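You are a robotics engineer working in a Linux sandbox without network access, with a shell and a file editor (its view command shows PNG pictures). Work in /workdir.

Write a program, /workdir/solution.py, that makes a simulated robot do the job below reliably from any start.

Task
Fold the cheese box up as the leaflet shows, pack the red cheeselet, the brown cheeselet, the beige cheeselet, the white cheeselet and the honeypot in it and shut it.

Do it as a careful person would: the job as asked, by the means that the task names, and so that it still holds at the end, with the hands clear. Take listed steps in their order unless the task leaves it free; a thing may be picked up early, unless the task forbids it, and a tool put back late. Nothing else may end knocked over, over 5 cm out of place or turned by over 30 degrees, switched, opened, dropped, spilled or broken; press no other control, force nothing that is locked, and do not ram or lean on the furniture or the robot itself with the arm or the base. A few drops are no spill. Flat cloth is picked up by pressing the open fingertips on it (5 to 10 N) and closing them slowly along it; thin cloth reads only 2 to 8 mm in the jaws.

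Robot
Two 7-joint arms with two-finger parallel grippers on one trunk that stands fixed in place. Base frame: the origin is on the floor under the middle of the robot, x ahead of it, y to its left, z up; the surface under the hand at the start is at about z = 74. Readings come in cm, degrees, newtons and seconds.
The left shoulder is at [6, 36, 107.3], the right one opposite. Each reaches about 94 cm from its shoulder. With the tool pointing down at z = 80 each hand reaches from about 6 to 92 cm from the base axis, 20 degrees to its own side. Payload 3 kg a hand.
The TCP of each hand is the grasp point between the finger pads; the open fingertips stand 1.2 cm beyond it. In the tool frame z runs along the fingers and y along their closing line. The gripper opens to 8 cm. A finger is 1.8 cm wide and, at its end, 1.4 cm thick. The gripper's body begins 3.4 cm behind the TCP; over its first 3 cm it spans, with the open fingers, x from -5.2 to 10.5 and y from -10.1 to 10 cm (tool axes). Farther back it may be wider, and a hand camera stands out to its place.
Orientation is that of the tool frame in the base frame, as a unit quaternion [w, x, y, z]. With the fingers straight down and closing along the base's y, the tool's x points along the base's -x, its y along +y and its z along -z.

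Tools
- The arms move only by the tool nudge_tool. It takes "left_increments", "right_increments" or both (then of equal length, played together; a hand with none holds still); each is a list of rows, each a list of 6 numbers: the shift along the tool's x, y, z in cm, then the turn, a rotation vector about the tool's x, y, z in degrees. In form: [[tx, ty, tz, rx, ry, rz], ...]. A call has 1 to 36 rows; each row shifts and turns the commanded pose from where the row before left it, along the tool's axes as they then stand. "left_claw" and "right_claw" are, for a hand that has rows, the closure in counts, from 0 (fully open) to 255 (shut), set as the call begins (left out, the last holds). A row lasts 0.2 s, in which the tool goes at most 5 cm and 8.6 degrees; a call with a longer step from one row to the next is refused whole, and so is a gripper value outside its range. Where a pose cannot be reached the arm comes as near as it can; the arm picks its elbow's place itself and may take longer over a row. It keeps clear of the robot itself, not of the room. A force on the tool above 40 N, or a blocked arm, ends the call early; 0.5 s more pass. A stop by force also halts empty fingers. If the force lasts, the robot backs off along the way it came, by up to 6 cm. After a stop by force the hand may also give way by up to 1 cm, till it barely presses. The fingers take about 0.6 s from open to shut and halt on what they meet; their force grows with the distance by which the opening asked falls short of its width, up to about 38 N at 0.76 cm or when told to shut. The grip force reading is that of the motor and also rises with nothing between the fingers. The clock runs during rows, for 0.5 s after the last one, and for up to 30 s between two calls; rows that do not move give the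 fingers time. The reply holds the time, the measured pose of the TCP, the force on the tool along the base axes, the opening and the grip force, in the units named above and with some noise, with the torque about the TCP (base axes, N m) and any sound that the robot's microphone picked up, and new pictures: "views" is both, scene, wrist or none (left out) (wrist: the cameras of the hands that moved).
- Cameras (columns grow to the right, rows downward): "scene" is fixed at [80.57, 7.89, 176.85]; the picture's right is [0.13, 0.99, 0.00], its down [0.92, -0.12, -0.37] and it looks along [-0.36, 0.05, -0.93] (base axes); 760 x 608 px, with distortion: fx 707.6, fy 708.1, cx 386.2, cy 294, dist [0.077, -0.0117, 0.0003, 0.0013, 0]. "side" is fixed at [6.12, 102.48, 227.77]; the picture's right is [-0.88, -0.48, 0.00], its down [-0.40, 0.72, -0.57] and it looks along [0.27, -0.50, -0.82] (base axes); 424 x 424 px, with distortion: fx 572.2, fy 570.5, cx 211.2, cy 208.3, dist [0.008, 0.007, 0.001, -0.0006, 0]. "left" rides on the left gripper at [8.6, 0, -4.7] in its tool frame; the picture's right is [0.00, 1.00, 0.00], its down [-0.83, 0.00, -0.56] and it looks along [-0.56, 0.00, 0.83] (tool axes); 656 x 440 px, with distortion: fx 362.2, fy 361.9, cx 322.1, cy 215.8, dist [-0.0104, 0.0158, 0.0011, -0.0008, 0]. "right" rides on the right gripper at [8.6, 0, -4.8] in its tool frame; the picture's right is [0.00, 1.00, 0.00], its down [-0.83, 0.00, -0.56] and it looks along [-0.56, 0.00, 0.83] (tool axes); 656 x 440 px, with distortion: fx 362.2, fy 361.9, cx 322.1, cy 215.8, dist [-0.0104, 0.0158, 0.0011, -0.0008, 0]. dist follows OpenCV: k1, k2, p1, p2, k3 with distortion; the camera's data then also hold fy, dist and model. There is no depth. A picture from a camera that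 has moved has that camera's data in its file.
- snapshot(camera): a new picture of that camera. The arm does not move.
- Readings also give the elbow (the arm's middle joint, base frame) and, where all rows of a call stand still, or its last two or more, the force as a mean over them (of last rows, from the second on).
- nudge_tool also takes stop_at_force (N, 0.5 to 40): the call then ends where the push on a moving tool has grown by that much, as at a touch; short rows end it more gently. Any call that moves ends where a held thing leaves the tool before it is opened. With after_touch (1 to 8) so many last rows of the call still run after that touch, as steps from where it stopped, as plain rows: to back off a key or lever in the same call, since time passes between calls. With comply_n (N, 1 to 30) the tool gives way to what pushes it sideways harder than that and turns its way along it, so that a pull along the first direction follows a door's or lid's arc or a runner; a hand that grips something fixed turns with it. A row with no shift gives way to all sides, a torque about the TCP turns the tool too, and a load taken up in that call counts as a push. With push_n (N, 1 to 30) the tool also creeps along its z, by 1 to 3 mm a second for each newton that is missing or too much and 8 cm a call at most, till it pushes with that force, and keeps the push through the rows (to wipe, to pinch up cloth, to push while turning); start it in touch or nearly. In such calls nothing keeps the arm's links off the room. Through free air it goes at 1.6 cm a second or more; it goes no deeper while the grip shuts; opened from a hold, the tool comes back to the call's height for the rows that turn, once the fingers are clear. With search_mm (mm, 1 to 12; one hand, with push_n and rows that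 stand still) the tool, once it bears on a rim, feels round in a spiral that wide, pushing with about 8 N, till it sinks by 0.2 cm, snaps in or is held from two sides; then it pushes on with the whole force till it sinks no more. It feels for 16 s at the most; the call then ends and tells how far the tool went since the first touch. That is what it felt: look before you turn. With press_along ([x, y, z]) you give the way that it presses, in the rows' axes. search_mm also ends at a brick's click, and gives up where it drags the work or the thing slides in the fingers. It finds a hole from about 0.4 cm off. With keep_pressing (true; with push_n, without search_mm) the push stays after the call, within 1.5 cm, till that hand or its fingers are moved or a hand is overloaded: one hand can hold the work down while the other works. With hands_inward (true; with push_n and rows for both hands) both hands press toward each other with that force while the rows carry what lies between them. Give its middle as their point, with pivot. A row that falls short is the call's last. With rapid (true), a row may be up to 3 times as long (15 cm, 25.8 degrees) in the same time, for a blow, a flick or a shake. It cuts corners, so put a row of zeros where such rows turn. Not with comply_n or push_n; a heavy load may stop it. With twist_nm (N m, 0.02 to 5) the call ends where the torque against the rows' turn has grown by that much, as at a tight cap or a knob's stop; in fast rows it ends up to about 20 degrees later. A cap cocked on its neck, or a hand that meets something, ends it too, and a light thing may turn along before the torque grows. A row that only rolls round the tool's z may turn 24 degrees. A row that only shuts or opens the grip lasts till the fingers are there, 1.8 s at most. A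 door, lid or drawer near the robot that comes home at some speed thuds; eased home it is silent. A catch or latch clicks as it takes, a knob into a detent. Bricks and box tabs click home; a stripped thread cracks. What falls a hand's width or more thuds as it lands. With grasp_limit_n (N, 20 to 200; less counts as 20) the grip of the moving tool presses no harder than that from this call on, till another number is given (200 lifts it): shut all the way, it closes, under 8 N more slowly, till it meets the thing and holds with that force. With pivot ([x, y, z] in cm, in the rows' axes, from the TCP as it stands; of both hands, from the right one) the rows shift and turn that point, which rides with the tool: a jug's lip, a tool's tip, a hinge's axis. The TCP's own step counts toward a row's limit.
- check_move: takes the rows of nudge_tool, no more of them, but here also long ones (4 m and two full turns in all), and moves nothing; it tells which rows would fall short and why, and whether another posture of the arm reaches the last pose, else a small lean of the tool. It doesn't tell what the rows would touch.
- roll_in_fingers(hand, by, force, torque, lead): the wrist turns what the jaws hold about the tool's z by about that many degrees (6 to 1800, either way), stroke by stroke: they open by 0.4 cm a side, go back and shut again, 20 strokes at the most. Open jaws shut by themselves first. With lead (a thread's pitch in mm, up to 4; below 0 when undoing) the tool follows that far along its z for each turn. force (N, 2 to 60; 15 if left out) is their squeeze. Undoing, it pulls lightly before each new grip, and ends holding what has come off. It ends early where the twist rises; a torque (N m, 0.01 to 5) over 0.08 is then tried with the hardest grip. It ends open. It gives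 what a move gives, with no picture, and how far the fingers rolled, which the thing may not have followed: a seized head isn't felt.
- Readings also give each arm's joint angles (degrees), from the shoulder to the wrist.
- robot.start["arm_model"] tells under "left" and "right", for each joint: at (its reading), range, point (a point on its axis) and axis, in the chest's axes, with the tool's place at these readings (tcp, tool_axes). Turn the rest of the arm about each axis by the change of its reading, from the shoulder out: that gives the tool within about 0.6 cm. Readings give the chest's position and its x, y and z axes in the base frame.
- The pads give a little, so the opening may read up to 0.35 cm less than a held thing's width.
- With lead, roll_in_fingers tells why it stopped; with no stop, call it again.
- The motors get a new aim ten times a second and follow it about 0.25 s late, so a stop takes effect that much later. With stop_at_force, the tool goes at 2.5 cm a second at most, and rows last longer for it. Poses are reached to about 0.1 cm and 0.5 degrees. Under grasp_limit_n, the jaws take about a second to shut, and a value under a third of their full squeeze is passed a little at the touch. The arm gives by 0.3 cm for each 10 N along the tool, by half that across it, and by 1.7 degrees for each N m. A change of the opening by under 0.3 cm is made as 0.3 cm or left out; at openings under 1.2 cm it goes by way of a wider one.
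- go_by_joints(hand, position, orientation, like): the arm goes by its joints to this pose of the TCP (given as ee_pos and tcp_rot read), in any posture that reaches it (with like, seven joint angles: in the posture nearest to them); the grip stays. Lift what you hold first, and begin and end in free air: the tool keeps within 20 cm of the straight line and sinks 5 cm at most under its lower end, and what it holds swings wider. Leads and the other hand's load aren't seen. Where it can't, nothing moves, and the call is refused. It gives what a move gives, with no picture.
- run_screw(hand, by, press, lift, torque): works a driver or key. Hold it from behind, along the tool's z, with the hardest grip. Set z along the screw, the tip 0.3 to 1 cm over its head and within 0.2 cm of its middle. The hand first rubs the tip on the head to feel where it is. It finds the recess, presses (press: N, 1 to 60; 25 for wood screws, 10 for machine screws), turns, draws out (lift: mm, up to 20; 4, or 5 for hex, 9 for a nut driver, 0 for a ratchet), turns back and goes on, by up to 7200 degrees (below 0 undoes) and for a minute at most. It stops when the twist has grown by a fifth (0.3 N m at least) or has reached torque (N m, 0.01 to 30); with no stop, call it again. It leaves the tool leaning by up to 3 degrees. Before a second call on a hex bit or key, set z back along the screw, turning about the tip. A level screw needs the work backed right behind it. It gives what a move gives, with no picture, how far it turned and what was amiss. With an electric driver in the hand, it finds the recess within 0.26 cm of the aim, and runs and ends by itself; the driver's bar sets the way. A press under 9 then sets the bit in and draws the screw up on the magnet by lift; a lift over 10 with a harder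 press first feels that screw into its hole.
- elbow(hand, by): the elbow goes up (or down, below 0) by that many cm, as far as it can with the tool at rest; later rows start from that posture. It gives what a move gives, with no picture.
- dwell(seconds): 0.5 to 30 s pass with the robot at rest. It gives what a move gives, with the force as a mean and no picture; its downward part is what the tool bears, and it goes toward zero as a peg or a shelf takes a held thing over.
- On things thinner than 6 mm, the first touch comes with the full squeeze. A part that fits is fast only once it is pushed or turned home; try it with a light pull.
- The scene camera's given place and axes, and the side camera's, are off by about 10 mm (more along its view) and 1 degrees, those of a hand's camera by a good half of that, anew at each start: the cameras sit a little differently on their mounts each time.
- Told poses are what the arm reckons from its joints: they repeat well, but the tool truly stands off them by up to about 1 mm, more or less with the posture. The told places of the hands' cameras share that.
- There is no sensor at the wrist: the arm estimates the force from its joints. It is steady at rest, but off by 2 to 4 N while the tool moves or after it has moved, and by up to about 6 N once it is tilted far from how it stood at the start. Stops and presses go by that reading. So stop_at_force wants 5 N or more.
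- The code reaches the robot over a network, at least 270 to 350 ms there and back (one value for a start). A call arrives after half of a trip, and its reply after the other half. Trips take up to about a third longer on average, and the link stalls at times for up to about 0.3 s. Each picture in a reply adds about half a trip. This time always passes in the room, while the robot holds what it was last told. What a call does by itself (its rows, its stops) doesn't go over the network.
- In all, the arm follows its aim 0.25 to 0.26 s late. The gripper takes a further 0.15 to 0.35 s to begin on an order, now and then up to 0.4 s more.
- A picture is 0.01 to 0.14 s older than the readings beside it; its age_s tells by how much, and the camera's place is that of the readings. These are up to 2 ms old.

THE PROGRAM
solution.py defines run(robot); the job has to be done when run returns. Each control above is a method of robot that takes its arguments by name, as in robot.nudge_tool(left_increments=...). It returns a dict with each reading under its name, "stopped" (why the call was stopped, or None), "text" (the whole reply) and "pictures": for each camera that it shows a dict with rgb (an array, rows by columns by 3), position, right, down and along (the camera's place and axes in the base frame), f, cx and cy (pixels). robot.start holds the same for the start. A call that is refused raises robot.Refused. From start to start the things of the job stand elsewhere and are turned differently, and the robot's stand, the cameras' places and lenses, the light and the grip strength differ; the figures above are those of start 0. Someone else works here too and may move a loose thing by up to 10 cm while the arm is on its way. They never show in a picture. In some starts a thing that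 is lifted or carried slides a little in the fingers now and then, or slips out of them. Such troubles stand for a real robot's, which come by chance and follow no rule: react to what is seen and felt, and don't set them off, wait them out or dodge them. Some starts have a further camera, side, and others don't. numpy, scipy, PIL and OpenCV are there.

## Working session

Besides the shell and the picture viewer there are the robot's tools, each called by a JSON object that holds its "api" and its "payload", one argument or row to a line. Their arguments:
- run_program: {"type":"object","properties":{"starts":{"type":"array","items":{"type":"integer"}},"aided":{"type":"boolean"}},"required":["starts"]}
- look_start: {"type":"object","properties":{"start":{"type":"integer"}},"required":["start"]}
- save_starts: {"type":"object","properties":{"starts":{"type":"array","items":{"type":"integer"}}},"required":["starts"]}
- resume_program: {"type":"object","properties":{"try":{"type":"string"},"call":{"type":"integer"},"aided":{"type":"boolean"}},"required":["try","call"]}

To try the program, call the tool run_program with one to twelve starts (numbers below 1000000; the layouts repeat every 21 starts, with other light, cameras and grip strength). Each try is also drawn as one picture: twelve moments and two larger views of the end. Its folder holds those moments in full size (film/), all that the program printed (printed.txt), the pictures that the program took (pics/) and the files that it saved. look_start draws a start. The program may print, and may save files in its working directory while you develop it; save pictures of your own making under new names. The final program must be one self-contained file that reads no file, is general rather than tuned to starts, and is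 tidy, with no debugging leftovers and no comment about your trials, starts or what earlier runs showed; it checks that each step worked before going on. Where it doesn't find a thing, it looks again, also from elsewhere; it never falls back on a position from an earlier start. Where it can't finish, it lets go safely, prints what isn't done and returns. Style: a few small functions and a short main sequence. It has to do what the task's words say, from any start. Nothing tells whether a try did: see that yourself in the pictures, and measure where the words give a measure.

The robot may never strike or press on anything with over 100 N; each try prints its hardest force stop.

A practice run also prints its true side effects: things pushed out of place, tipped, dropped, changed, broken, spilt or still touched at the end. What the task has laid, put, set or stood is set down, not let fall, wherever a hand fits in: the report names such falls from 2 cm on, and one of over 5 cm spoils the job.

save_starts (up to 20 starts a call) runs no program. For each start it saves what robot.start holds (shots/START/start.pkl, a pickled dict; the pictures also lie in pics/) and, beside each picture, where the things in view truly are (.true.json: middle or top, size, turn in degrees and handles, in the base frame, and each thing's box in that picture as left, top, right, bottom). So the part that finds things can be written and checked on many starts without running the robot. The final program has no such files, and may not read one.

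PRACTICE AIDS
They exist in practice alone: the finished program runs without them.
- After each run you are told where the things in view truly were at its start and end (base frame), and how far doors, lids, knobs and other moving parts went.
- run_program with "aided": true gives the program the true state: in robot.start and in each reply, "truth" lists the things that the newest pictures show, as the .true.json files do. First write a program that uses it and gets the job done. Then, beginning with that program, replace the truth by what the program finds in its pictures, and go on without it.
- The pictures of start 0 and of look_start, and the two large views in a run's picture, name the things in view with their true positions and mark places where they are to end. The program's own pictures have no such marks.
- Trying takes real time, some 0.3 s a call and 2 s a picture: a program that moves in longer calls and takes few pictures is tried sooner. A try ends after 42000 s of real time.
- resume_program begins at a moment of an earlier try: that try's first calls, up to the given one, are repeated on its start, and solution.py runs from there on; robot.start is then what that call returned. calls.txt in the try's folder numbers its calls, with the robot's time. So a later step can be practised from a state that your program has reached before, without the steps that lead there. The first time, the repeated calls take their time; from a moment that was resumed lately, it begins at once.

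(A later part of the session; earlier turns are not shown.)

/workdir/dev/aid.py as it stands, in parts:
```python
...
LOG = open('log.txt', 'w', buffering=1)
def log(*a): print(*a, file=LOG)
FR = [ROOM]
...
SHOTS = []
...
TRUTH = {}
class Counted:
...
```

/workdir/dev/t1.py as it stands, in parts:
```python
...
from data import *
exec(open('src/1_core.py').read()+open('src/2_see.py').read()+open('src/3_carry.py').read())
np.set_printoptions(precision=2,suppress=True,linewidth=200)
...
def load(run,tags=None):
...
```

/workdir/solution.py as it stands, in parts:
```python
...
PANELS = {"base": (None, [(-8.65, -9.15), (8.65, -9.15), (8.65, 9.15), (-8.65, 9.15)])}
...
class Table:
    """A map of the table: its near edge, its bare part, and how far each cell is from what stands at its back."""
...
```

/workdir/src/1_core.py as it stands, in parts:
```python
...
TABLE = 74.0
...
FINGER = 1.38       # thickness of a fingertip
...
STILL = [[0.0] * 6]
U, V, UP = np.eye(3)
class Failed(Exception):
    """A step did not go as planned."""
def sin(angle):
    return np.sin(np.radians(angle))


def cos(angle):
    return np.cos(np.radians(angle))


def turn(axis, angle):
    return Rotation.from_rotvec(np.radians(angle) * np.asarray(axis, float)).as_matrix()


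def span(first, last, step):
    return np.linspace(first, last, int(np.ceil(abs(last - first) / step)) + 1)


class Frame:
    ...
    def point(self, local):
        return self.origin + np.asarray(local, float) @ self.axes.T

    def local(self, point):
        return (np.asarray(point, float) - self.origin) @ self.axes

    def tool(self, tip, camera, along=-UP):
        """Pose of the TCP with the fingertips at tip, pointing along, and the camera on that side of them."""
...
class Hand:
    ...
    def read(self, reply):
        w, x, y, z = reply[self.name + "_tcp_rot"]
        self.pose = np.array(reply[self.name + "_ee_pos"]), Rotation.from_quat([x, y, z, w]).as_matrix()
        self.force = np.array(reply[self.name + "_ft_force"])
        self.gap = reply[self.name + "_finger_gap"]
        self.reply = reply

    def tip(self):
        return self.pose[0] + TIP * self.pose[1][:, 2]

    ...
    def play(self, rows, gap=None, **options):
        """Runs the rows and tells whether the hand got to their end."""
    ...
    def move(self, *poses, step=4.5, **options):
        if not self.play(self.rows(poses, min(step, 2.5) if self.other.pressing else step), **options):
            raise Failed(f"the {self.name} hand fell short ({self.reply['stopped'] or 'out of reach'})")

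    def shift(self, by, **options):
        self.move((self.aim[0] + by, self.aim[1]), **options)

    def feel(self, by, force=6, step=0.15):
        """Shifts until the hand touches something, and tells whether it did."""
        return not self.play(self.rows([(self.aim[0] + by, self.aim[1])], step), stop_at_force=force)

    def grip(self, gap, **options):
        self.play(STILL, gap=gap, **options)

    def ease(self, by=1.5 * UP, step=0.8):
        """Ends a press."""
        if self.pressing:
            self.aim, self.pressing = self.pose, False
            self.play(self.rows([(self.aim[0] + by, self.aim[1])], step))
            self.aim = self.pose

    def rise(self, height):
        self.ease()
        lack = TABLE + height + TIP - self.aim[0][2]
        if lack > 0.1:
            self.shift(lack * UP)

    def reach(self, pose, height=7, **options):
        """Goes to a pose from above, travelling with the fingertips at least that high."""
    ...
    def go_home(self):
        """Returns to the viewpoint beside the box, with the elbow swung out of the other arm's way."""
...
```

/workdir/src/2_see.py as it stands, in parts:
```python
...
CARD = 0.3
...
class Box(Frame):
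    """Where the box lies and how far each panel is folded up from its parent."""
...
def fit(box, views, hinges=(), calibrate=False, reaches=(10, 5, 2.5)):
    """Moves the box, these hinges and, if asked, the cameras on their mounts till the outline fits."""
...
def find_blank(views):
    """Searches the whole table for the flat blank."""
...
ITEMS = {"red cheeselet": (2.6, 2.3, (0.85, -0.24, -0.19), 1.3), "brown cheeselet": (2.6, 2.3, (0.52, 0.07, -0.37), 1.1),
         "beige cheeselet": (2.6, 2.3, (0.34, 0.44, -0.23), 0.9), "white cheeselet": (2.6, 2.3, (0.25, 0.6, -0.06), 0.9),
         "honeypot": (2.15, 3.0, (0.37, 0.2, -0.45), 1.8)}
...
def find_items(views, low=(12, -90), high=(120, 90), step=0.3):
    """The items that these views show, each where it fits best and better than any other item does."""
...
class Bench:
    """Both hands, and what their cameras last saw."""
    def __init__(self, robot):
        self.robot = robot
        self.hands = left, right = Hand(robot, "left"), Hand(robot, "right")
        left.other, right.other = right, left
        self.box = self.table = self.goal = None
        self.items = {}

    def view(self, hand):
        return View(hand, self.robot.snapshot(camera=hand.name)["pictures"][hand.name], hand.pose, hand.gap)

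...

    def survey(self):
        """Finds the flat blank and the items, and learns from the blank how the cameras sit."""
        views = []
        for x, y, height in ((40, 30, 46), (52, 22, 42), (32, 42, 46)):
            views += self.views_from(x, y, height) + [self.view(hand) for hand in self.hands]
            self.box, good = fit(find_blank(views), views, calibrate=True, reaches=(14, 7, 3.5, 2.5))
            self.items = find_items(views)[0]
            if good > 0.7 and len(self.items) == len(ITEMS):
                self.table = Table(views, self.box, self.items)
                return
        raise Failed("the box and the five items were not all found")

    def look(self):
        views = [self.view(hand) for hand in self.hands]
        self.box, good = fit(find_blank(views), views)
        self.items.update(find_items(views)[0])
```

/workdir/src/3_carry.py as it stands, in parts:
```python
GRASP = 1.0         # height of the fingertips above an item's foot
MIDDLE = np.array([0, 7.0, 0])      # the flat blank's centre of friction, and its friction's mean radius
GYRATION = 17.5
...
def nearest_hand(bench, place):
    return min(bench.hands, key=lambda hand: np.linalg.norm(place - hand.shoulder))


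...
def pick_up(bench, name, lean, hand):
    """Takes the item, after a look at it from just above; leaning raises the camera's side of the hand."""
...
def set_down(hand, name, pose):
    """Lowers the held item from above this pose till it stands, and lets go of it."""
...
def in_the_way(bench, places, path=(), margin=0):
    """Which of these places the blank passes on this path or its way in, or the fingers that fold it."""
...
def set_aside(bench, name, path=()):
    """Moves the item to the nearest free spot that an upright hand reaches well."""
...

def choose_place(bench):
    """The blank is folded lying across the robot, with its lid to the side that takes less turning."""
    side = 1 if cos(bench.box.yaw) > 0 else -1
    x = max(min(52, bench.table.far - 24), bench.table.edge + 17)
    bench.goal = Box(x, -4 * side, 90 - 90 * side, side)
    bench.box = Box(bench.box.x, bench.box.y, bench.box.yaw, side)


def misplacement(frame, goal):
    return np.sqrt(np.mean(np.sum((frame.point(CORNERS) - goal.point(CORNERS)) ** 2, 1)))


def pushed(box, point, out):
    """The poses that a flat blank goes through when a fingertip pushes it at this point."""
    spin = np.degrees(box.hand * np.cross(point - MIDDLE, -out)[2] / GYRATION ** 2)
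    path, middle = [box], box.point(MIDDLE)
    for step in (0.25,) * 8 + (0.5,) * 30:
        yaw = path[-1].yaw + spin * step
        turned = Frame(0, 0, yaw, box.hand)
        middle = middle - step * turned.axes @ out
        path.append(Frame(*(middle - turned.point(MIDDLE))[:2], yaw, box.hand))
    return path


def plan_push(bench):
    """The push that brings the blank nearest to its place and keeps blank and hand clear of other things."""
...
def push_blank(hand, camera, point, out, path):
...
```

```bash
cd /workdir && cat > src/4_fold.py <<'E'


def ray(angle):
    """The direction that rises from V by this angle."""
    return cos(angle) * V + sin(angle) * UP


def swung(pose, pivot, out, angle):
    """The pose after a turn about a level axis through the pivot that raises the direction out by this angle."""
    spin = turn(np.cross(out, UP), angle)
    return pivot + spin @ (pose[0] - pivot), spin @ pose[1]


def hold(hand, box, u, v, camera, gap=8, lean=0):
    """Presses the card on the table with the open fingers, and eases off any sideways force."""
    hand.reach(box.tool([u, v, 1.5], camera, -sin(lean) * camera - cos(lean) * UP), gap=gap)
    if not hand.feel(-2 * UP):
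        raise Failed("there was no card to hold down")
    hand.press(14)
    for _ in range(2):
        hand.press(14, hand.force * [0.02, 0.02, 0])


def lift_edge(hand, box, hinge, out, edge, camera, top, preload, gap=0, wait=0):
    """Raises a card's edge (its distance and height from the hinge) about the hinge, by the friction of a finger's back."""
    width, height = edge
    hand.reach(box.tool(hinge + (width + FINGER + gap / 2 + 0.7) * out + 0.6 * UP, camera), gap=gap)
    out = box.axes @ out
    if not hand.feel(-1.1 * UP) or hand.tip()[2] > TABLE + 0.4:
        raise Failed("the fingers did not get down beside the card")
    hand.shift(0.1 * UP)
    if not hand.feel(-1.6 * out):
        raise Failed("the fingers did not meet the card's edge")
    touch, axes = hand.aim[0] - 0.1 * UP, hand.aim[1]

    def at(angle, depth):
        return swung((touch - depth * out, axes), touch - width * out - height * UP, out, angle)[0], axes

    hand.move(at(0, preload), step=0.2)
    hand.move(*[at(angle, preload) for angle in (*span(25 / width, 10, 25 / width), *span(12, top, 3))])
    hand.wait(wait)
    hand.move(*[at(angle, preload * (4 * angle / top - 3)) for angle in span(top, top / 2, 3)])
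    hand.shift(1.2 * out + 0.6 * UP, step=0.5)


def fold_over(hand, box, hinge, out, width, start, goal, wait):
    """Pushes a slightly raised panel well past upright and keeps it there, so that it springs back to upright."""
    lap = min(width * sin(start) - 0.15, 1.6)

    def at(angle, lead=0.0):
        radius, drop = (width - 1.1, 0) if angle > 90 else (width, np.interp(angle, [60, 90], [lap, 1.1]))
        height = radius * sin(angle) + CARD / 2 * (1 - cos(angle)) - drop
        return box.tool(hinge + (radius * cos(angle) + CARD / 2 * sin(angle) + FINGER - lead) * out + max(height, 0.15) * UP, V)

    hand.reach(at(start, -1.0), gap=0)
    hand.move(*[at(angle, np.interp(angle, [60, 130], [0.45, 0])) for angle in span(start, goal, 4.5)], step=0.45)
    hand.wait(wait)
    hand.move(*[at(angle) for angle in span(goal, 90, 8)], at(60))


def start_side(bench, side):
    """Starts a side wall's crease: one hand holds that wall down while the other lifts the rest of the blank."""
    box, raised = bench.box, bench.box.angle["side", -side]
    holder, lifter = (bench.rear, bench.front)[::side]
    edge = 17.3 + 4.85 * cos(raised), 4.85 * sin(raised)
    hold(holder, box, 11.9 * side, 3.2 * side, side * U)
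    lift_edge(lifter, box, side * (8.65 * U - 7 * V), -side * U, edge, -side * V, 55, 0.3 + 0.2 * edge[1], wait=15)
    holder.ease(2.4 * UP, 0.2)


def raise_side(bench, side):
    box = bench.box
    hold(bench.front, box, 0, -18.3, -V)
    fold_over(bench.rear, box, 8.65 * side * U - 3 * V, side * U, 4.85, box.angle["side", side], 142, 25)


def turn_ear(bench, side, end, goal=140, give=0.7, wait=0):
    """Swings an ear in. The finger rises at first, which lifts the ear over the wall's edge; the side wall gives."""
    box, hand = bench.box, bench.front
    start = max(0, box.angle["ear", side, end] - 5)

    def at(angle, away=0.0):
        hinge = np.array([(8.65 + give * min(1, (angle / 110) ** 2)) * side, 8.8 * end, np.interp(angle, [0, 24], [1.8, 3.4])])
        along, normal = np.array([[-side * sin(angle), end * cos(angle), 0], [side * cos(angle), end * sin(angle), 0]])
        finger = FINGER * abs(cos(angle)) + 0.9 * abs(sin(angle))
        return box.tool(hinge + 4.2 * along + (finger + CARD / 2 + away) * normal, -V)

    hold(bench.rear, box, 0, 28.5 if end > 0 else 17, V)
    hand.reach(at(start, 2.5), gap=0)
    hand.move(*[at(angle) for angle in (*span(start, start + 24, 4), *span(start + 30, goal, 6))], step=0.6)
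    hand.wait(wait)
    hand.move(*[at(angle) for angle in span(goal, 60, 10)])


def start_front(bench):
    hold(bench.rear, bench.box, 0, 13.2, -U)
    lift_edge(bench.front, bench.box, -9.15 * V, -V, (10.3, 0), -U, 60, 0.4, gap=3.3)


def roll_front(bench):
    """Raises the front wall and rolls it over the ears, in strokes that work the ears in under it."""
    box, hand = bench.box, bench.front
    at = lambda v, z: box.tool([0, v - 1.65 - FINGER, z], -U)
    up = lambda angle: at(-9.15 - 10.2 * cos(angle), 10.2 * sin(angle) - 0.95)
    over = lambda first, last: [at(-8.8 + 3.9 * sin(angle), 5.3 + 3.9 * cos(angle)) for angle in span(first, last, 5)]
    hold(bench.rear, box, 0, 13.2, -U)
    start = min(box.angle["front"], 60) - 6
    hand.reach((up(start)[0] - 1.7 * box.axes @ V, up(start)[1]), 12, gap=3.3)
    hand.move(*[up(angle) for angle in span(start, 96, 4)], *over(10, 90))
    for back in (75, 60, 75):
        hand.move(at(-4.9, 4.8), step=0.15)
        hand.move(*over(90, back), *over(back, 90))
    hand.move(at(-4.9, 4.8), at(-5, 4.2), at(-5, 1.6), step=0.2, stop_at_force=20)
    bench.rear.rise(13)
    latch_front(hand, box)


def latch_front(hand, box):
    """Squeezes and rocks the doubled wall, which lies between the fingers, and presses its tabs home."""
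    at = lambda v, lean: box.tool([0, v, 1.2], -U, sin(lean) * V - sin(4) * U - UP)
    hand.move(at(-8.4, 0), gap=2.2, step=0.2)
    hand.move(at(-8.7, 0), gap=0, step=0.2)
    for lean in (8, -3, 8, -3):
        hand.move(*[at(-8.8, lean * part) for part in (1 / 3, 2 / 3, 1, 1)])
    hand.move(at(-8.8, 0))
    hand.grip(4)
    hand.rise(7)
    hand.grip(0)
    hand.feel(-2.5 * UP, force=15)
    hand.press(20)


def grip_wall(hand, pose):
    hand.reach((pose[0] + 3.5 * UP, pose[1]), 9, gap=3)
    hand.move(pose, step=1, stop_at_force=12)
    hand.grip(0)
    if not 0.5 < hand.gap < 1.5:
        raise Failed("the fingers missed the front wall")


def tip_tray(hand, at, top, step, wait, low=0):
    """Tips the gripped tray through these poses and, whatever happens, back down to the low angle."""
    try:
        hand.move(*[at(angle) for angle in span(0, top, step)])
        hand.wait(wait)
    finally:
        reached = np.degrees(Rotation.from_matrix(at(0)[1].T @ hand.aim[1]).magnitude())
        hand.move(*[at(angle) for angle in span(reached, min(low, reached), 3)])


def start_wing(bench, side):
    """Starts a wing's crease: one hand holds the wing down while the other tips the box about that hinge."""
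    box, hand = bench.box, bench.front
    pose = box.tool([-4.5 * side, -8.8, 3], -U, side * sin(15) * U - cos(15) * UP)
    pivot, out = box.point([8.2 * side, 0, CARD / 2]), -side * box.axes @ U
    at = lambda angle: swung((pose[0] + 0.6 * sin(angle) / cos(angle) * UP, pose[1]), pivot, out, angle)
    grip_wall(hand, pose)
    hold(bench.rear, box, 10.9 * side, 23.8, side * U, gap=7, lean=8)
    try:
        tip_tray(hand, at, 56, 1.7, 15, low=24)
    finally:
        bench.rear.rise(7)
        hand.move(*[at(angle) for angle in span(24, 0, 3)])
    hand.grip(3)


def raise_wing(bench, side):
    box = bench.box
    hold(bench.front, box, 0, 13.2, -U)
    fold_over(bench.rear, box, 8.2 * side * U + 28.3 * V, side * U, 3.85, box.angle["wing", side], 165, 3)


def raise_back(bench):
    """Creases the back wall: the tray is tipped up about that hinge while the table bears the lid."""
    box, hand = bench.box, bench.rear
    pose = box.tool([0, -8.8, 3], -U)

    def at(angle):
        position, axes = swung(pose, box.point([0, 9.15, CARD / 2]), -box.axes @ V, angle)
        return position + 0.2 * min(1, angle / 10) * UP, axes

    bench.rear.rise(24)
    grip_wall(hand, pose)
    tip_tray(hand, at, 90, 3, 20)
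    hand.grip(3)
    hand.rise(9)


def lid_end(wall, slope):
    """Where the flap's hinge is with the back wall and the lid at these slopes."""
    return 9.15 * V + CARD / 2 * UP + 4.91 * ray(wall) + 17.31 * ray(slope)


def bend_flap(bench):
    """Pinches the flap and turns it in. It is left short of square, so that it will press on the front wall."""
    box, hand = bench.box, bench.rear
    wall, slope, start = box.angle["back"], box.angle["back"] + box.angle["lid"], box.angle["flap"]
    end = lid_end(wall, slope)
    at = lambda angle, away=1.1: box.tool(end + away * ray(slope + angle), -U, -ray(slope + angle))
    hand.reach(at(start, 6), end[2] + 8, gap=5)
    hand.move(at(start), step=1, stop_at_force=10)
    hand.grip(0)
    hand.move(*[at(angle) for angle in (*span(start, 98, 4), *span(98, 54, 4))])
    hand.grip(4)
    hand.move(at(54, 6))


def edge_pose(box, point, shaft):
    """Puts the edge of the fingertips that faces the tray on this point, with the hand rising by this angle."""
    return box.tool(point + 0.9 * ray(shaft - 90), ray(shaft - 90), -ray(shaft))


def lower_lid(bench):
    """Pushes the lid over from behind till it is nearly shut, with the other hand on the front wall at first."""
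    box, front, rear = bench.box, bench.front, bench.rear
    wall, start = box.angle["back"], box.angle["back"] + box.angle["lid"]

    def at(slope):
        end = lid_end(np.interp(slope, [start, max(100, start + 15)], [min(wall, slope), 90]), slope)
        return edge_pose(box, end - 2.5 * ray(slope) + CARD / 2 * ray(slope - 90), np.clip(slope - 4, 25, 50))

    position, axes = at(start - 5)
    rear.reach((position - 6 * axes[:, 2], axes), 24, gap=5)
    rear.move((position, axes), step=1.5)
    front.reach(box.tool(-8.8 * V + 6.5 * UP + 0.9 * ray(35), -V, ray(-55)), 9, gap=6)
    if not front.feel(-2 * UP):
        raise Failed("the fingers missed the front wall")
    front.press(12, press_along=(-UP @ front.aim[1]).tolist())
    rear.move(*[at(slope) for slope in span(start - 5, 132, 3)])
    front.ease(UP, 0.5)
    front.shift(box.axes @ (-10 * V + 2 * UP))
    rear.move(edge_pose(box, V + 8 * UP, 50), step=0.6)


def tuck_flap(bench):
    """One finger keeps the lid down and the other guides the flap in, while the other hand backs the back wall."""
    box, front, rear = bench.box, bench.front, bench.rear
    pads = lambda point: box.tool(point + 2.5 * ray(20), -U, -ray(110))

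    def on_flap(slope, flap, along=2.5):
        return lid_end(90, slope) + along * ray(slope + flap) + CARD / 2 * ray(slope + flap - 90)

    start = on_flap(161, 51, 2.3)
    front.move(pads(start - 11 * V + 4 * UP), gap=5)
    front.move(pads(start + 2 * UP), pads(start - 0.4 * UP), step=0.5)
    rear.shift(box.axes @ (4 * V + 1.5 * UP), step=1)
    rear.move(edge_pose(box, 12 * V + 10 * UP, 80), edge_pose(box, 11 * V + 3.3 * UP, 80))
    rear.move(edge_pose(box, 9.3 * V + 3.3 * UP, 80), step=0.4)
    front.move(*[pads(on_flap(slope, flap) + 0.2 * V) for slope, flap in ((162, 70), (162, 85), (162, 98), (166, 98), (169, 95))], step=0.18)
    front.shift(box.axes @ (-1.8 * V), step=0.3)
    rear.shift(box.axes @ (3 * V))
    rear.go_home()
    front.feel(-4 * UP, force=10, step=0.3)
    front.shift(1.5 * UP, step=0.3)


def shut_lid(bench):
    lower_lid(bench)
    tuck_flap(bench)


def press_lid(bench):
    bench.front.reach(bench.box.tool([0, -5, 8], -V), 10, gap=0)
    bench.front.feel(-3.4 * UP, force=8)
E
cat > src/5_main.py <<'E'


def ensure(bench, what, done, action, *arguments, hinges=(), tries=3):
    """Takes a step till a look shows that it has worked."""
    for _ in range(tries):
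        if done():
            return
        try:
            action(bench, *arguments)
        except (Failed, bench.robot.Refused) as trouble:
            print(f"To {what}: {trouble}.")
            bench.let_go()
        bench.go_home()
        bench.look(hinges)
    if not done():
        raise Failed(f"could not {what}")


def crease(bench, hinge, least, action, *arguments):
    ensure(bench, f"fold the panel {hinge}", lambda: bench.box.angle[hinge] >= least, action, *arguments, hinges=[hinge])


def push_into_place(bench):
    """Sets aside an item that is in the blank's way, or else gives the blank one push."""
    *push, path = plan_push(bench)
    for name, place in bench.items.items():
        if in_the_way(bench, place[None], path)[0]:
            return set_aside(bench, name, path)
    push_blank(*push, path)


def lay_out(bench):
    choose_place(bench)
    ensure(bench, "push the blank to its place", lambda: misplacement(bench.box, bench.goal) < 1.4, push_into_place, tries=25)
    for name in ITEMS:
        ensure(bench, f"set the {name} aside", lambda: not in_the_way(bench, bench.items[name][None])[0], set_aside, name)


def fold_tray(bench):
    for side in (-1, 1):
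        crease(bench, ("side", side), 14, start_side, side)
    for side in (1, -1):
        crease(bench, ("side", side), 75, raise_side, side)
    for side, end in ((-1, 1), (1, 1), (1, -1), (-1, -1)):
        crease(bench, ("ear", side, end), 66, turn_ear, side, end)
    crease(bench, "front", 14, start_front)
    ensure(bench, "latch the front wall", lambda: min(bench.box.angle[name] for name in ("front", "top", "inner")) > 80,
           roll_front, hinges=["front", "top", "inner"])
    for side in (-1, 1):
        crease(bench, ("ear", side, 1), 88, turn_ear, side, 1, 165, 0.1, 5)


def fold_lid(bench):
    for side in (1, -1):
        crease(bench, ("wing", side), 14, start_wing, side)
    for side in (1, -1):
        crease(bench, ("wing", side), 84, raise_wing, side)
    crease(bench, "back", 28, raise_back)
    crease(bench, "flap", 42, bend_flap)


def fill(bench):
    for name in ITEMS:
        ensure(bench, f"pack the {name}", lambda: packed(bench, name), pack, name, tries=6)


def shut(bench):
    lid = lambda: bench.box.angle["back"] + bench.box.angle["lid"]
    ensure(bench, "tuck the flap in", lambda: lid() > 170, shut_lid, hinges=["back", "lid", "flap"])
    ensure(bench, "press the lid home", lambda: lid() > 178, press_lid, hinges=["back", "lid", "flap"])


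def run(robot):
    bench = Bench(robot)
    steps = {"find the things": Bench.survey, "lay out the blank": lay_out, "fold the tray": fold_tray,
             "fold the lid": fold_lid, "pack the box": fill, "shut the box": shut}
    for done, step in enumerate(steps.values()):
        try:
            step(bench)
        except (Failed, robot.Refused) as trouble:
            print(f"Stopped: {trouble}. Not done: {', '.join(list(steps)[done:])}.")
            bench.let_go()
            return
    print("The box is folded, packed and shut.")
E
python3 - <<'E'
p='src/1_core.py'; s=open(p).read()
s=s.replace('''    def ease(self, by''','''    def wait(self, seconds):
        if seconds:
            self.robot.dwell(seconds=seconds)

    def press(self, force, by=(0, 0, 0), **options):
        """Presses on while shifting a little, and keeps pressing afterwards."""
        self.pressing = True
        rows = self.rows([(self.aim[0] + by, self.aim[1])], 1) + STILL * 3
        self.play(rows, push_n=force, keep_pressing=True, **options)

    def let_go(self):
        """Opens the fingers a little and draws them back."""
        self.ease()
        if self.gap < 7:
            self.grip(min(8, self.gap + 1.5), grasp_limit_n=200)
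        if self.tip()[2] < TABLE + 20:
            self.play(self.rows([(self.aim[0] - 5 * self.aim[1][:, 2], self.aim[1])], 1))

    def ease(self, by''')
open(p,'w').write(s)

p='src/2_see.py'; s=open(p).read()
s=s.replace('''        self.box = self.table = self.goal = None
''','''        self.box = self.table = self.goal = self.front = self.rear = None
''')
s=s.replace('''    def survey(self):''','''    def let_go(self):
        for hand in self.hands:
            hand.let_go()

    def survey(self):''')
s=s[:s.index("    def look(self):")]+'''    def look(self, hinges=()):
        views = [self.view(hand) for hand in self.hands]
        self.box, good = fit(find_blank(views), views)
        self.items.update(find_items(views)[0])
'''
open(p,'w').write(s)

p='src/3_carry.py'; s=open(p).read()
s=s.replace('''    bench.box = Box(bench.box.x, bench.box.y, bench.box.yaw, side)
''','''    bench.box = Box(bench.box.x, bench.box.y, bench.box.yaw, side)
    bench.rear, bench.front = bench.hands[::side]
''')
s=s.replace('''def choose_place(bench):''','''def packed(bench, name):
    return np.abs(bench.box.local([*bench.items[name], 0])[:2]).max() < 7.6 - ITEMS[name][0]


def pack(bench, name):
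    """Carries the item low, round the raised lid, and sets it down in its slot."""
    box, place = bench.box, bench.items[name]
    hand = nearest_hand(bench, place)
    if np.linalg.norm(place - hand.shoulder) > 76:
        return set_aside(bench, name)
    slot, outward = np.array([*SLOTS[name], 0]), hand.side * box.hand
    camera = outward * np.sign(slot[1]) * slot / np.linalg.norm(slot) if slot.any() else outward * V
    lean = 4 if camera @ slot >= 0 else 0
    at = lambda u, v, height, camera: box.tool([u, v, height], camera, sin(lean) * camera - cos(lean) * UP)
    pick_up(bench, name, lean, hand)
    hand.shift((CARRY - GRASP) * UP, step=1.5)
    u, v, _ = box.local(hand.tip())
    if v > 3:
        side = -1 if u < -10 else 1
        hand.shift(box.axes @ U * (np.clip(u, -21, 21) - u), step=2.5)
        hand.move(at(np.clip(u, -21, 21), v, CARRY, outward * V))
        hand.move(at(np.clip(u, -21, 21), v, CARRY, side * U), at(15 * side, v, CARRY, side * U), at(15 * side, 3, CARRY, side * U), step=2.5)
    hand.move(at(*slot[:2], CARRY, camera), step=2.5)
    set_down(hand, name, at(*slot[:2], GRASP + CARD, camera))
    hand.rise(24)
    bench.items[name] = box.point(slot)[:2]


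def choose_place(bench):''')
s=s.replace('''MIDDLE = ''','''CARRY = 7.5         # and above the table while they carry it into the box
SLOTS = dict(zip(ITEMS, [(3.9, -3.9), (-3.9, -3.9), (3.9, 3.9), (-3.9, 3.9), (0, 0)]))
MIDDLE = ''')
s=s.replace('''def pushed(''','''def pushed(''')
open(p,'w').write(s)
E
python3 - <<'E'
import json
d=json.load(open('/workdir/shots/15/pics/000_scene.true.json'))
for t in (d if isinstance(d,list) else d.get('things',d)): print(t)
E
```

```text
{'name': 'cheese box', 'centre': [51.5, 5.8, 74.1], 'size': [17.3, 18.3, 0.3], 'yaw': 3.0, 'tilt': 0, 'foot_top_z': [74.0, 74.3], 'box': [351, 269, 478, 393]}
{'name': 'red cheeselet', 'centre': [44.6, 47.6, 75.2], 'size': [5.2, 5.2, 2.3], 'yaw': 106.0, 'tilt': 0, 'foot_top_z': [74.0, 76.3]}
{'name': 'cheese box inside', 'top': [51.5, 6.0, 74.3], 'size': [14.6, 14.6], 'yaw': 3.0}
{'name': 'brown cheeselet', 'centre': [63.6, 48.2, 75.2], 'size': [5.2, 5.2, 2.3], 'yaw': 24.0, 'tilt': 0, 'foot_top_z': [74.0, 76.3], 'box': [148, 310, 182, 341]}
{'name': 'beige cheeselet', 'centre': [75.3, 31.6, 75.2], 'size': [5.2, 5.2, 2.3], 'yaw': 150.0, 'tilt': 0, 'foot_top_z': [74.0, 76.3], 'box': [227, 225, 258, 255]}
{'name': 'white cheeselet', 'centre': [60.9, -23.9, 75.2], 'size': [5.2, 5.2, 2.3], 'yaw': -144.0, 'tilt': 0, 'foot_top_z': [74.0, 76.3], 'box': [543, 223, 575, 252]}
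{'name': 'honeypot', 'centre': [79.2, -22.6, 75.5], 'size': [4.3, 4.3, 3.0], 'yaw': 165.0, 'tilt': 0, 'foot_top_z': [74.0, 77.0], 'box': [510, 131, 536, 160]}
{'name': 'cheese box wall top', 'centre': [52.1, -8.6, 74.1], 'moves': 'turns', 'axis': [-1.0, -0.04, 0.0], 'pivot': [52.1, -8.2, 74.1], 'now': -0.0, 'shut_open': [90.0, 0.0], 'box': [473, 262, 507, 351]}
{'name': 'cheese box front wall', 'centre': [52.0, -5.8, 74.1], 'moves': 'turns', 'axis': [-1.0, -0.04, 0.0], 'pivot': [51.9, -3.3, 74.1], 'now': -0.0, 'shut_open': [90.0, 0.0], 'box': [447, 261, 505, 361]}
{'name': 'cheese box inner wall', 'centre': [52.2, -11.3, 74.1], 'handles': [[52.3, -12.9, 74.1]], 'moves': 'turns', 'axis': [-1.0, -0.04, 0.0], 'pivot': [52.1, -8.9, 74.1], 'now': 0.0, 'shut_open': [90.0, 0.0], 'box': [477, 256, 531, 351]}
{'name': 'cheese box left front ear', 'centre': [40.9, -6.4, 74.1], 'handles': [[42.0, -8.7, 74.1]], 'moves': 'turns', 'axis': [-1.0, -0.04, 0.0], 'pivot': [40.7, -3.5, 74.1], 'now': -0.0, 'shut_open': [90.0, 0.0], 'box': [477, 354, 515, 388]}
{'name': 'cheese box left lid wing', 'centre': [40.4, 28.4, 74.1], 'handles': [[38.9, 29.4, 74.1]], 'moves': 'turns', 'axis': [-0.04, 1.0, 0.0], 'pivot': [42.3, 28.2, 74.1], 'now': 0.0, 'shut_open': [90.0, 0.0], 'box': [273, 400, 349, 449]}
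{'name': 'cheese box left side', 'centre': [40.4, 5.3, 74.1], 'moves': 'turns', 'axis': [-0.04, 1.0, 0.0], 'pivot': [42.8, 5.4, 74.1], 'now': 0.0, 'shut_open': [90.0, 0.0], 'box': [381, 362, 486, 420]}
{'name': 'cheese box right front ear', 'centre': [63.1, -5.4, 74.1], 'handles': [[62.8, -7.7, 74.1]], 'moves': 'turns', 'axis': [-1.0, -0.04, 0.0], 'pivot': [63.0, -2.5, 74.1], 'now': -0.0, 'shut_open': [90.0, 0.0], 'box': [438, 240, 476, 269]}
{'name': 'cheese box lid', 'centre': [50.5, 28.5, 74.1], 'moves': 'turns', 'axis': [1.0, 0.04, 0.0], 'pivot': [50.9, 19.9, 74.1], 'now': 0.0, 'shut_open': [90.0, 0.0], 'box': [232, 310, 352, 414]}
{'name': 'cheese box lid flap', 'centre': [50.0, 39.1, 74.1], 'handles': [[49.9, 40.4, 74.1]], 'moves': 'turns', 'axis': [1.0, 0.04, 0.0], 'pivot': [50.1, 37.1, 74.1], 'now': 0.0, 'shut_open': [90.0, 0.0], 'box': [212, 342, 254, 416]}
```

```bash
cd /workdir && cat >> dev/aid.py <<'E'
def tname(key, hand):
    if isinstance(key, str): return 'cheese box ' + dict(front='front wall', top='wall top', inner='inner wall', back='back wall', lid='lid', flap='lid flap')[key]
    lr = 'right' if key[1] * hand > 0 else 'left'
    return 'cheese box %s %s' % (lr, dict(side='side', wing='lid wing', ear=('back' if key[-1] > 0 else 'front') + ' ear')[key[0]])
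def short(k): return k[:2].upper() if isinstance(k, str) else k[0][0] + ''.join('+' if x > 0 else '-' for x in k[1:])
def true_box(hand, old):
    t = TRUTH['cheese box']
    return Box(*t['centre'][:2], t['yaw'], hand, {k: TRUTH[tname(k, hand)]['now'] if k != 'base' and tname(k, hand) in TRUTH else old.angle[k] for k in PANELS})
STATES = {}
USE_TRUTH = [True]
_look = Bench.look
def look(self, hinges=()):
    self.robot.tag = (self.robot.n, list(hinges))
    before = (self.box.x, self.box.y, self.box.yaw, self.box.hand, self.box.angle)
    if USE_TRUTH[0]:
        views = [self.view(h) for h in self.hands]
        t = true_box(self.box.hand, self.box)
        self.box, good = fit(t, views, reaches=(4, 2.5))
        if misplacement(self.box, t) > 0.4: log('RES fit off', misplacement(self.box, t)); self.box = t
        self.items.update({n: np.array(TRUTH[n]['centre'][:2]) for n in ITEMS if n in TRUTH})
    else:
        _look(self, hinges)
    b = self.box
    if 'cheese box' in TRUTH:
        t = true_box(b.hand, b)
        log('RES look #%d t%.0f' % (self.robot.n, SHOTS[-1]['reply']['time']), np.array([b.x, b.y, b.yaw]).round(1), 'err', np.array([b.x-t.x, b.y-t.y, (b.yaw-t.yaw+180) % 360-180]).round(1), 'tilt%s' % TRUTH['cheese box']['tilt'] if TRUTH['cheese box']['tilt'] else '',
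            ' '.join('%s=%.0f%s' % (short(k), t.angle[k], '(%+.0f)' % (b.angle[k]-t.angle[k]) if abs(b.angle[k]-t.angle[k]) > 2 else '') for k in PANELS if abs(t.angle[k]-before[4][k]) > 2 or abs(b.angle[k]-t.angle[k]) > 4 or k in hinges),
            ' '.join('%s%s' % (n[:3], (p-TRUTH[n]['centre'][:2]).round(1)) for n, p in self.items.items() if n in TRUTH and np.linalg.norm(p-TRUTH[n]['centre'][:2]) > 1))
    else:
        log('RES look #%d t%.0f' % (self.robot.n, SHOTS[-1]['reply']['time']), np.array([b.x, b.y, b.yaw]).round(1), ' '.join('%s=%.0f' % (short(k), b.angle[k]) for k in PANELS if abs(b.angle[k]-before[4][k]) > 2 or k in hinges))
    FR[0] = b
    for s in SHOTS[-2:]: s['before'] = before
    pickle.dump(SHOTS, open('shots.pkl', 'wb'))
    STATES[self.robot.n] = dict(box=(b.x, b.y, b.yaw, b.hand, b.angle), goal=(self.goal.x, self.goal.y, self.goal.yaw, self.goal.hand), items=dict(self.items), mounts=[h.mount for h in self.hands])
    STATES['table'] = self.table.__dict__
    pickle.dump(STATES, open('states.pkl', 'wb'))
Bench.look = look
_print = print
def print(*a): _print(*a); log('RES PRINT', *a)
def _named(f):
    def g(*a, **o):
        log('RES >', f.__name__, *[x for x in a[1:] if isinstance(x, (int, str))]); return f(*a, **o)
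    g.__name__ = f.__name__
    return g
for _n in 'set_aside push_blank start_side raise_side turn_ear start_front roll_front start_wing raise_wing raise_back bend_flap pack shut_lid press_lid'.split(): globals()[_n] = _named(globals()[_n])
_run = run
RESUME = None
def run(robot):
    robot = Counted(robot, RESUME['n'] if RESUME else 0); robot.tag = 'survey'
    if RESUME:
        def survey(self):
            self.box, self.goal, self.items = Box(*RESUME['box']), Box(*RESUME['goal']), RESUME['items']
            for h, m in zip(self.hands, RESUME['mounts']): h.mount = m
            self.table = Table.__new__(Table); self.table.__dict__ = RESUME['table']
            self.rear, self.front = self.hands[::self.box.hand]; FR[0] = self.box
        Bench.survey = survey
        if max(RESUME['box'][4].values()) > 10: globals()['lay_out'] = lambda bench: None
    _run(robot)
    log('RES END call', robot.n)
E
cat > dev/build <<'E'
#!/usr/bin/env python3
# dev/build [aid|truth] [try call] [extra.py]
import sys,glob,pickle,zlib,base64,py_compile,os
os.chdir('/workdir')
a=sys.argv[1:]
s=''.join(open(f).read() for f in sorted(glob.glob('src/[1-9]*.py')))
if a:
    s+=open('dev/aid.py').read()+'USE_TRUTH[0] = %s\n'%(a[0]=='truth')
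    extra=[x for x in a if x.endswith('.py')]; a=[x for x in a if not x.endswith('.py')]
    if len(a)>1:
        S=pickle.load(open(glob.glob('runs/%s*'%a[1])[0]+'/states.pkl','rb')); n=int(a[2])
        s+='import zlib, base64\nRESUME = pickle.loads(zlib.decompress(base64.b64decode(%r)))\n'%base64.b64encode(zlib.compress(pickle.dumps(dict(S[n],n=n,table=S['table']))))
    for x in extra: s+=open(x).read()
open('solution.py','w').write(s); py_compile.compile('solution.py',doraise=True)
E
chmod +x dev/build; dev/build truth; cat > dev/r <<'E'
#!/bin/bash
# dev/r run-glob [width]: result lines
for d in /workdir/runs/$1*; do echo "== $(basename $d)"; grep -E "^RES|limit|heard|out of reach" $d/log.txt | sed -E 's/^RES //; s/  +/ /g; s/\[ /[/g; s/ q \[[^]]*\]//' | tr '\n' '~' | sed -E 's/~look/ | /g' | tr '~' '\n' | cut -c1-${2:-170}; grep -A12 Traceback $d/printed.txt | tail -6; done
E
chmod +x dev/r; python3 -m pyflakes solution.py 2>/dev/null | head
```

```text
(no output)
```

{"api": "run_program", "payload": {
  "starts": [15,17],
  "aided": true
}}

```text
start 15: the program crashed; ended at 2 s after 1 calls; force stops 0; side effects: none; picture: runs/069_start15/film.png
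truly, at the start (base frame, cm): cheese box middle [51.5, 5.8, 74.1], turned 3.0 degrees; red cheeselet middle [44.6, 47.6, 75.2], turned 106.0 degrees; cheese box inside top [51.5, 6.0, 74.3], turned 3.0 degrees; brown cheeselet middle [63.6, 48.2, 75.2], turned 24.0 degrees; beige cheeselet middle [75.3, 31.6, 75.2], turned 150.0 degrees; white cheeselet middle [60.9, -23.9, 75.2], turned -144.0 degrees; honeypot middle [79.2, -22.6, 75.5], turned 165.0 degrees; cheese box wall top middle [52.1, -8.6, 74.1], turned to -0.0 degrees (shut 90.0, open 0.0); cheese box front wall middle [52.0, -5.8, 74.1], turned to -0.0 degrees (shut 90.0, open 0.0); cheese box inner wall middle [52.2, -11.3, 74.1], turned to 0.0 degrees (shut 90.0, open 0.0); cheese box left front ear middle [40.9, -6.4, 74.1], turned to -0.0 degrees (shut 90.0, open 0.0); cheese box left lid wing middle [40.4, 28.4, 74.1], turned to 0.0 degrees (shut 90.0, open 0.0); cheese box left side middle [40.4, 5.3, 74.1], turned to 0.0 degrees (shut 90.0, open 0.0); cheese box right front ear middle [63.1, -5.4, 74.1], turned to -0.0 degrees (shut 90.0, open 0.0); cheese box lid middle [50.5, 28.5, 74.1], turned to 0.0 degrees (shut 90.0, open 0.0); cheese box lid flap middle [50.0, 39.1, 74.1], turned to 0.0 degrees (shut 90.0, open 0.0)
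truly, at the end (base frame, cm): cheese box middle [51.5, 5.8, 74.1], turned 3.0 degrees; red cheeselet middle [44.6, 47.6, 75.2], turned 106.0 degrees; cheese box inside top [51.5, 6.0, 74.3], turned 3.0 degrees; brown cheeselet middle [63.6, 48.2, 75.2], turned 24.0 degrees; beige cheeselet middle [75.3, 31.6, 75.2], turned 150.0 degrees; white cheeselet middle [60.9, -23.9, 75.2], turned -144.0 degrees; honeypot middle [79.2, -22.6, 75.5], turned 165.0 degrees; cheese box left lid wing middle [40.4, 28.4, 74.1], turned to 0.0 degrees (shut 90.0, open 0.0); cheese box lid middle [50.5, 28.5, 74.1], turned to 0.0 degrees (shut 90.0, open 0.0); cheese box lid flap middle [50.0, 39.1, 74.1], turned to 0.0 degrees (shut 90.0, open 0.0); cheese box left back ear middle [39.9, 16.9, 74.1], turned to 0.0 degrees (shut 90.0, open 0.0); cheese box back wall middle [51.0, 17.4, 74.1], turned to -0.0 degrees (shut 90.0, open 0.0); cheese box right lid wing middle [60.6, 29.3, 74.1], turned to 0.0 degrees (shut 90.0, open 0.0); cheese box wall top middle [52.1, -8.6, 74.1], turned to -0.0 degrees (shut 90.0, open 0.0); cheese box front wall middle [52.0, -5.8, 74.1], turned to -0.0 degrees (shut 90.0, open 0.0); cheese box inner wall middle [52.2, -11.3, 74.1], turned to 0.0 degrees (shut 90.0, open 0.0)
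truly, parts that move: cheese box wall top turns from 90 (shut) to 0 (open) degrees: -0 at the start, -0 to -0 on the way, -0 at the end; cheese box front wall turns from 90 (shut) to 0 (open) degrees: -0 at the start, -0 to -0 on the way, -0 at the end; cheese box inner wall turns from 90 (shut) to 0 (open) degrees: 0 at the start, 0 to 0 on the way, 0 at the end; cheese box left front ear turns from 90 (shut) to 0 (open) degrees: -0 at the start, -0 to -0 on the way, -0 at the end; cheese box left lid wing turns from 90 (shut) to 0 (open) degrees: 0 at the start, 0 to 0 on the way, 0 at the end; cheese box left side turns from 90 (shut) to 0 (open) degrees: 0 at the start, 0 to 0 on the way, 0 at the end; cheese box right front ear turns from 90 (shut) to 0 (open) degrees: -0 at the start, -0 to -0 on the way, -0 at the end; cheese box lid turns from 90 (shut) to 0 (open) degrees: 0 at the start, 0 to 0 on the way, 0 at the end
_link.py", line 74, in <module>
  File "solution.py", line 1145, in run
    _run(robot)
    ~~~~^^^^^^^
  File "solution.py", line 1020, in run
    step(bench)
    ~~~~^^^^^^^
  File "solution.py", line 474, in survey
    views += self.views_from(x, y, height) + [self.view(hand) for hand in self.hands]
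             ~~~~~~~~~~~~~~~^^^^^^^^^^^^^^
  File "solution.py", line 456, in views_from
    hand.reach(ROOM.tool([x, y * hand.side, height], -U), 36, gap=8)
    ~~~~~~~~~~^^^^^^^^^^^^^^^^^^^^^^^^^^^^^^^^^^^^^^^^^^^^^^^^^^^^^^
  File "solution.py", line 165, in reach
    self.rise(height)
    ~~~~~~~~~^^^^^^^^
  File "solution.py", line 161, in rise
    self.shift(lack * UP)
    ~~~~~~~~~~^^^^^^^^^^^
  File "solution.py", line 123, in shift
    self.move((self.aim[0] + by, self.aim[1]), **options)
    ~~~~~~~~~^^^^^^^^^^^^^^^^^^^^^^^^^^^^^^^^^^^^^^^^^^^^
  File "solution.py", line 119, in move
    if not self.play(self.rows(poses, min(step, 2.5) if self.other.pressing else step), **options):
           ~~~~~~~~~^^^^^^^^^^^^^^^^^^^^^^^^^^^^^^^^^^^^^^^^^^^^^^^^^^^^^^^^^^^^^^^^^^^^^^^^^^^^^^
  File "solution.py", line 1042, in play
    log('#%d t%.0f' % (self.robot.n, self.reply['time']), self.name[0].upper(), len(rows), 'tip', fr.local(self.tip()), 'err', (self.pose[0]-aim[0])@ax, 'r%.1f' % np.degrees(Rotation.from_matrix(self.pose[1].T@aim[1]).magnitude()), 'F', (self.force@ax).round(1), 'g%.2f/%.0f' % (self.gap, self.reply[self.name+'_grasp_force']), 'q', np.array(self.reply[self.name+'_joint angles']).round().astype(int), 'oF', (np.array(self.reply[self.other.name+'_ft_force'])@ax).round(1), ('STOP '+self.reply['stopped'][:110] if self.reply['stopped'] else ''), odd(self.reply))
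    ~~~^^^^^^^^^^^^^^^^^^^^^^^^^^^^^^^^^^^^^^^^^^^^^^^^^^^^^^^^^^^^^^^^^^^^^^^^^^^^^^^^^^^^^^^^^^^^^^^^^^^^^^^^^^^^^^^^^^^^^^^^^^^^^^^^^^^^^^^^^^^^^^^^^^^^^^^^^^^^^^^^^^^^^^^^^^^^^^^^^^^^^^^^^^^^^^^^^^^^^^^^^^^^^^^^^^^^^^^^^^^^^^^^^^^^^^^^^^^^^^^^^^^^^^^^^^^^^^^^^^^^^^^^^^^^^^^^^^^^^^^^^^^^^^^^^^^^^^^^^^^^^^^^^^^^^^^^^^^^^^^^^^^^^^^^^^^^^^^^^^^^^^^^^^^^^^^^^^^^^^^^^^^^^^^^^^^^^^^^^^^^^^^^^^^^^^^^^^^^^^^^^^^^^^^^^^^^^^^^^^^^^^^^^^^^^^^^^^^^^^^^^^^^^^^^^^^^^^^^^^^^^^^^^^^^^^^^^^^^^^^^^^^^^^^^^^^^^^^^^^^^^^^^^^^^^^^^^^^^^^^^^^^^^^^^^^^^^^^^^^^^^^^^^^^^^^^^^^
  File "solution.py", line 1032, in log
    def log(*a): print(*a, file=LOG)
                 ~~~~~^^^^^^^^^^^^^^
TypeError: print() got an unexpected keyword argument 'file'

start 17: the program crashed; ended at 1 s after 1 calls; force stops 0; side effects: none; picture: runs/069_start17/film.png
truly, at the start (base frame, cm): cheese box middle [66.1, 8.7, 74.1], turned 164.0 degrees; red cheeselet middle [69.1, 39.4, 75.2], turned 130.0 degrees; cheese box inside top [66.1, 8.6, 74.3], turned 164.0 degrees; brown cheeselet middle [39.3, 17.0, 75.2], turned 43.0 degrees; beige cheeselet middle [52.5, 44.9, 75.2], turned 40.0 degrees; white cheeselet middle [55.8, -32.1, 75.2], turned -60.0 degrees; honeypot middle [89.9, -31.0, 75.5], turned 77.0 degrees; cheese box right front ear middle [58.6, 23.0, 74.1], turned to -0.0 degrees (shut 90.0, open 0.0); cheese box lid flap middle [57.1, -23.4, 74.1], turned to 0.0 degrees (shut 90.0, open 0.0); cheese box left lid wing middle [69.7, -16.2, 74.1], turned to 0.0 degrees (shut 90.0, open 0.0); cheese box lid middle [60.0, -13.2, 74.1], turned to 0.0 degrees (shut 90.0, open 0.0); cheese box right side middle [55.4, 11.7, 74.1], turned to 0.0 degrees (shut 90.0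, open 0.0); cheese box wall top middle [70.0, 22.6, 74.1], turned to -0.0 degrees (shut 90.0, open 0.0); cheese box front wall middle [69.2, 19.9, 74.1], turned to -0.0 degrees (shut 90.0, open 0.0); cheese box inner wall middle [70.7, 25.3, 74.1], turned to 0.0 degrees (shut 90.0, open 0.0); cheese box right lid wing middle [50.2, -10.8, 74.1], turned to 0.0 degrees (shut 90.0, open 0.0)
truly, at the end (base frame, cm): cheese box middle [66.1, 8.7, 74.1], turned 164.0 degrees; red cheeselet middle [69.1, 39.4, 75.2], turned 130.0 degrees; cheese box inside top [66.1, 8.6, 74.3], turned 164.0 degrees; brown cheeselet middle [39.3, 17.0, 75.2], turned 43.0 degrees; beige cheeselet middle [52.5, 44.9, 75.2], turned 40.0 degrees; white cheeselet middle [55.8, -32.1, 75.2], turned -60.0 degrees; honeypot middle [89.9, -31.0, 75.5], turned 77.0 degrees; cheese box right front ear middle [58.6, 23.0, 74.1], turned to -0.0 degrees (shut 90.0, open 0.0); cheese box right side middle [55.4, 11.7, 74.1], turned to 0.0 degrees (shut 90.0, open 0.0); cheese box wall top middle [70.0, 22.6, 74.1], turned to -0.0 degrees (shut 90.0, open 0.0); cheese box front wall middle [69.2, 19.9, 74.1], turned to -0.0 degrees (shut 90.0, open 0.0); cheese box inner wall middle [70.7, 25.3, 74.1], turned to 0.0 degrees (shut 90.0, open 0.0); cheese box lid flap middle [57.1, -23.4, 74.1], turned to 0.0 degrees (shut 90.0, open 0.0); cheese box left lid wing middle [69.7, -16.2, 74.1], turned to 0.0 degrees (shut 90.0, open 0.0); cheese box lid middle [60.0, -13.2, 74.1], turned to 0.0 degrees (shut 90.0, open 0.0); cheese box right back ear middle [52.3, 0.6, 74.1], turned to 0.0 degrees (shut 90.0, open 0.0)
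truly, parts that move: cheese box right front ear turns from 90 (shut) to 0 (open) degrees: -0 at the start, -0 to -0 on the way, -0 at the end; cheese box lid flap turns from 90 (shut) to 0 (open) degrees: 0 at the start, 0 to 0 on the way, 0 at the end; cheese box left lid wing turns from 90 (shut) to 0 (open) degrees: 0 at the start, 0 to 0 on the way, 0 at the end; cheese box lid turns from 90 (shut) to 0 (open) degrees: 0 at the start, 0 to 0 on the way, 0 at the end; cheese box right side turns from 90 (shut) to 0 (open) degrees: 0 at the start, 0 to 0 on the way, 0 at the end; cheese box wall top turns from 90 (shut) to 0 (open) degrees: -0 at the start, -0 to -0 on the way, -0 at the end; cheese box front wall turns from 90 (shut) to 0 (open) degrees: -0 at the start, -0 to -0 on the way, -0 at the end; cheese box inner wall turns from 90 (shut) to 0 (open) degrees: 0 at the start, 0 to 0 on the way, 0 at the end
_link.py", line 74, in <module>
  File "solution.py", line 1145, in run
    _run(robot)
    ~~~~^^^^^^^
  File "solution.py", line 1020, in run
    step(bench)
    ~~~~^^^^^^^
  File "solution.py", line 474, in survey
    views += self.views_from(x, y, height) + [self.view(hand) for hand in self.hands]
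             ~~~~~~~~~~~~~~~^^^^^^^^^^^^^^
  File "solution.py", line 456, in views_from
    hand.reach(ROOM.tool([x, y * hand.side, height], -U), 36, gap=8)
    ~~~~~~~~~~^^^^^^^^^^^^^^^^^^^^^^^^^^^^^^^^^^^^^^^^^^^^^^^^^^^^^^
  File "solution.py", line 165, in reach
    self.rise(height)
    ~~~~~~~~~^^^^^^^^
  File "solution.py", line 161, in rise
    self.shift(lack * UP)
    ~~~~~~~~~~^^^^^^^^^^^
  File "solution.py", line 123, in shift
    self.move((self.aim[0] + by, self.aim[1]), **options)
    ~~~~~~~~~^^^^^^^^^^^^^^^^^^^^^^^^^^^^^^^^^^^^^^^^^^^^
  File "solution.py", line 119, in move
    if not self.play(self.rows(poses, min(step, 2.5) if self.other.pressing else step), **options):
           ~~~~~~~~~^^^^^^^^^^^^^^^^^^^^^^^^^^^^^^^^^^^^^^^^^^^^^^^^^^^^^^^^^^^^^^^^^^^^^^^^^^^^^^
  File "solution.py", line 1042, in play
    log('#%d t%.0f' % (self.robot.n, self.reply['time']), self.name[0].upper(), len(rows), 'tip', fr.local(self.tip()), 'err', (self.pose[0]-aim[0])@ax, 'r%.1f' % np.degrees(Rotation.from_matrix(self.pose[1].T@aim[1]).magnitude()), 'F', (self.force@ax).round(1), 'g%.2f/%.0f' % (self.gap, self.reply[self.name+'_grasp_force']), 'q', np.array(self.reply[self.name+'_joint angles']).round().astype(int), 'oF', (np.array(self.reply[self.other.name+'_ft_force'])@ax).round(1), ('STOP '+self.reply['stopped'][:110] if self.reply['stopped'] else ''), odd(self.reply))
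    ~~~^^^^^^^^^^^^^^^^^^^^^^^^^^^^^^^^^^^^^^^^^^^^^^^^^^^^^^^^^^^^^^^^^^^^^^^^^^^^^^^^^^^^^^^^^^^^^^^^^^^^^^^^^^^^^^^^^^^^^^^^^^^^^^^^^^^^^^^^^^^^^^^^^^^^^^^^^^^^^^^^^^^^^^^^^^^^^^^^^^^^^^^^^^^^^^^^^^^^^^^^^^^^^^^^^^^^^^^^^^^^^^^^^^^^^^^^^^^^^^^^^^^^^^^^^^^^^^^^^^^^^^^^^^^^^^^^^^^^^^^^^^^^^^^^^^^^^^^^^^^^^^^^^^^^^^^^^^^^^^^^^^^^^^^^^^^^^^^^^^^^^^^^^^^^^^^^^^^^^^^^^^^^^^^^^^^^^^^^^^^^^^^^^^^^^^^^^^^^^^^^^^^^^^^^^^^^^^^^^^^^^^^^^^^^^^^^^^^^^^^^^^^^^^^^^^^^^^^^^^^^^^^^^^^^^^^^^^^^^^^^^^^^^^^^^^^^^^^^^^^^^^^^^^^^^^^^^^^^^^^^^^^^^^^^^^^^^^^^^^^^^^^^^^^^^^^^^^
  File "solution.py", line 1032, in log
    def log(*a): print(*a, file=LOG)
                 ~~~~~^^^^^^^^^^^^^^
TypeError: print() got an unexpected keyword argument 'file'
```

```bash
cd /workdir && python3 - <<'E'
p='dev/aid.py'; s=open(p).read()
s=s.replace("def log(*a): print(*a, file=LOG)","def log(*a): LOG.write(' '.join(map(str, a)) + '\\n')")
s=s.replace("    _run(robot)\n","    try: _run(robot)\n    except Exception:\n        import traceback\n        for l in traceback.format_exc().split('\\n')[-12:]:\n            if l.strip(' ~^'): log('RES CRASH', l[:160])\n")
open(p,'w').write(s)
E
dev/build truth; wc -l src/*
```

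```text
  180 src/1_core.py
  305 src/2_see.py
  192 src/3_carry.py
  264 src/4_fold.py
   84 src/5_main.py
 1025 total
```

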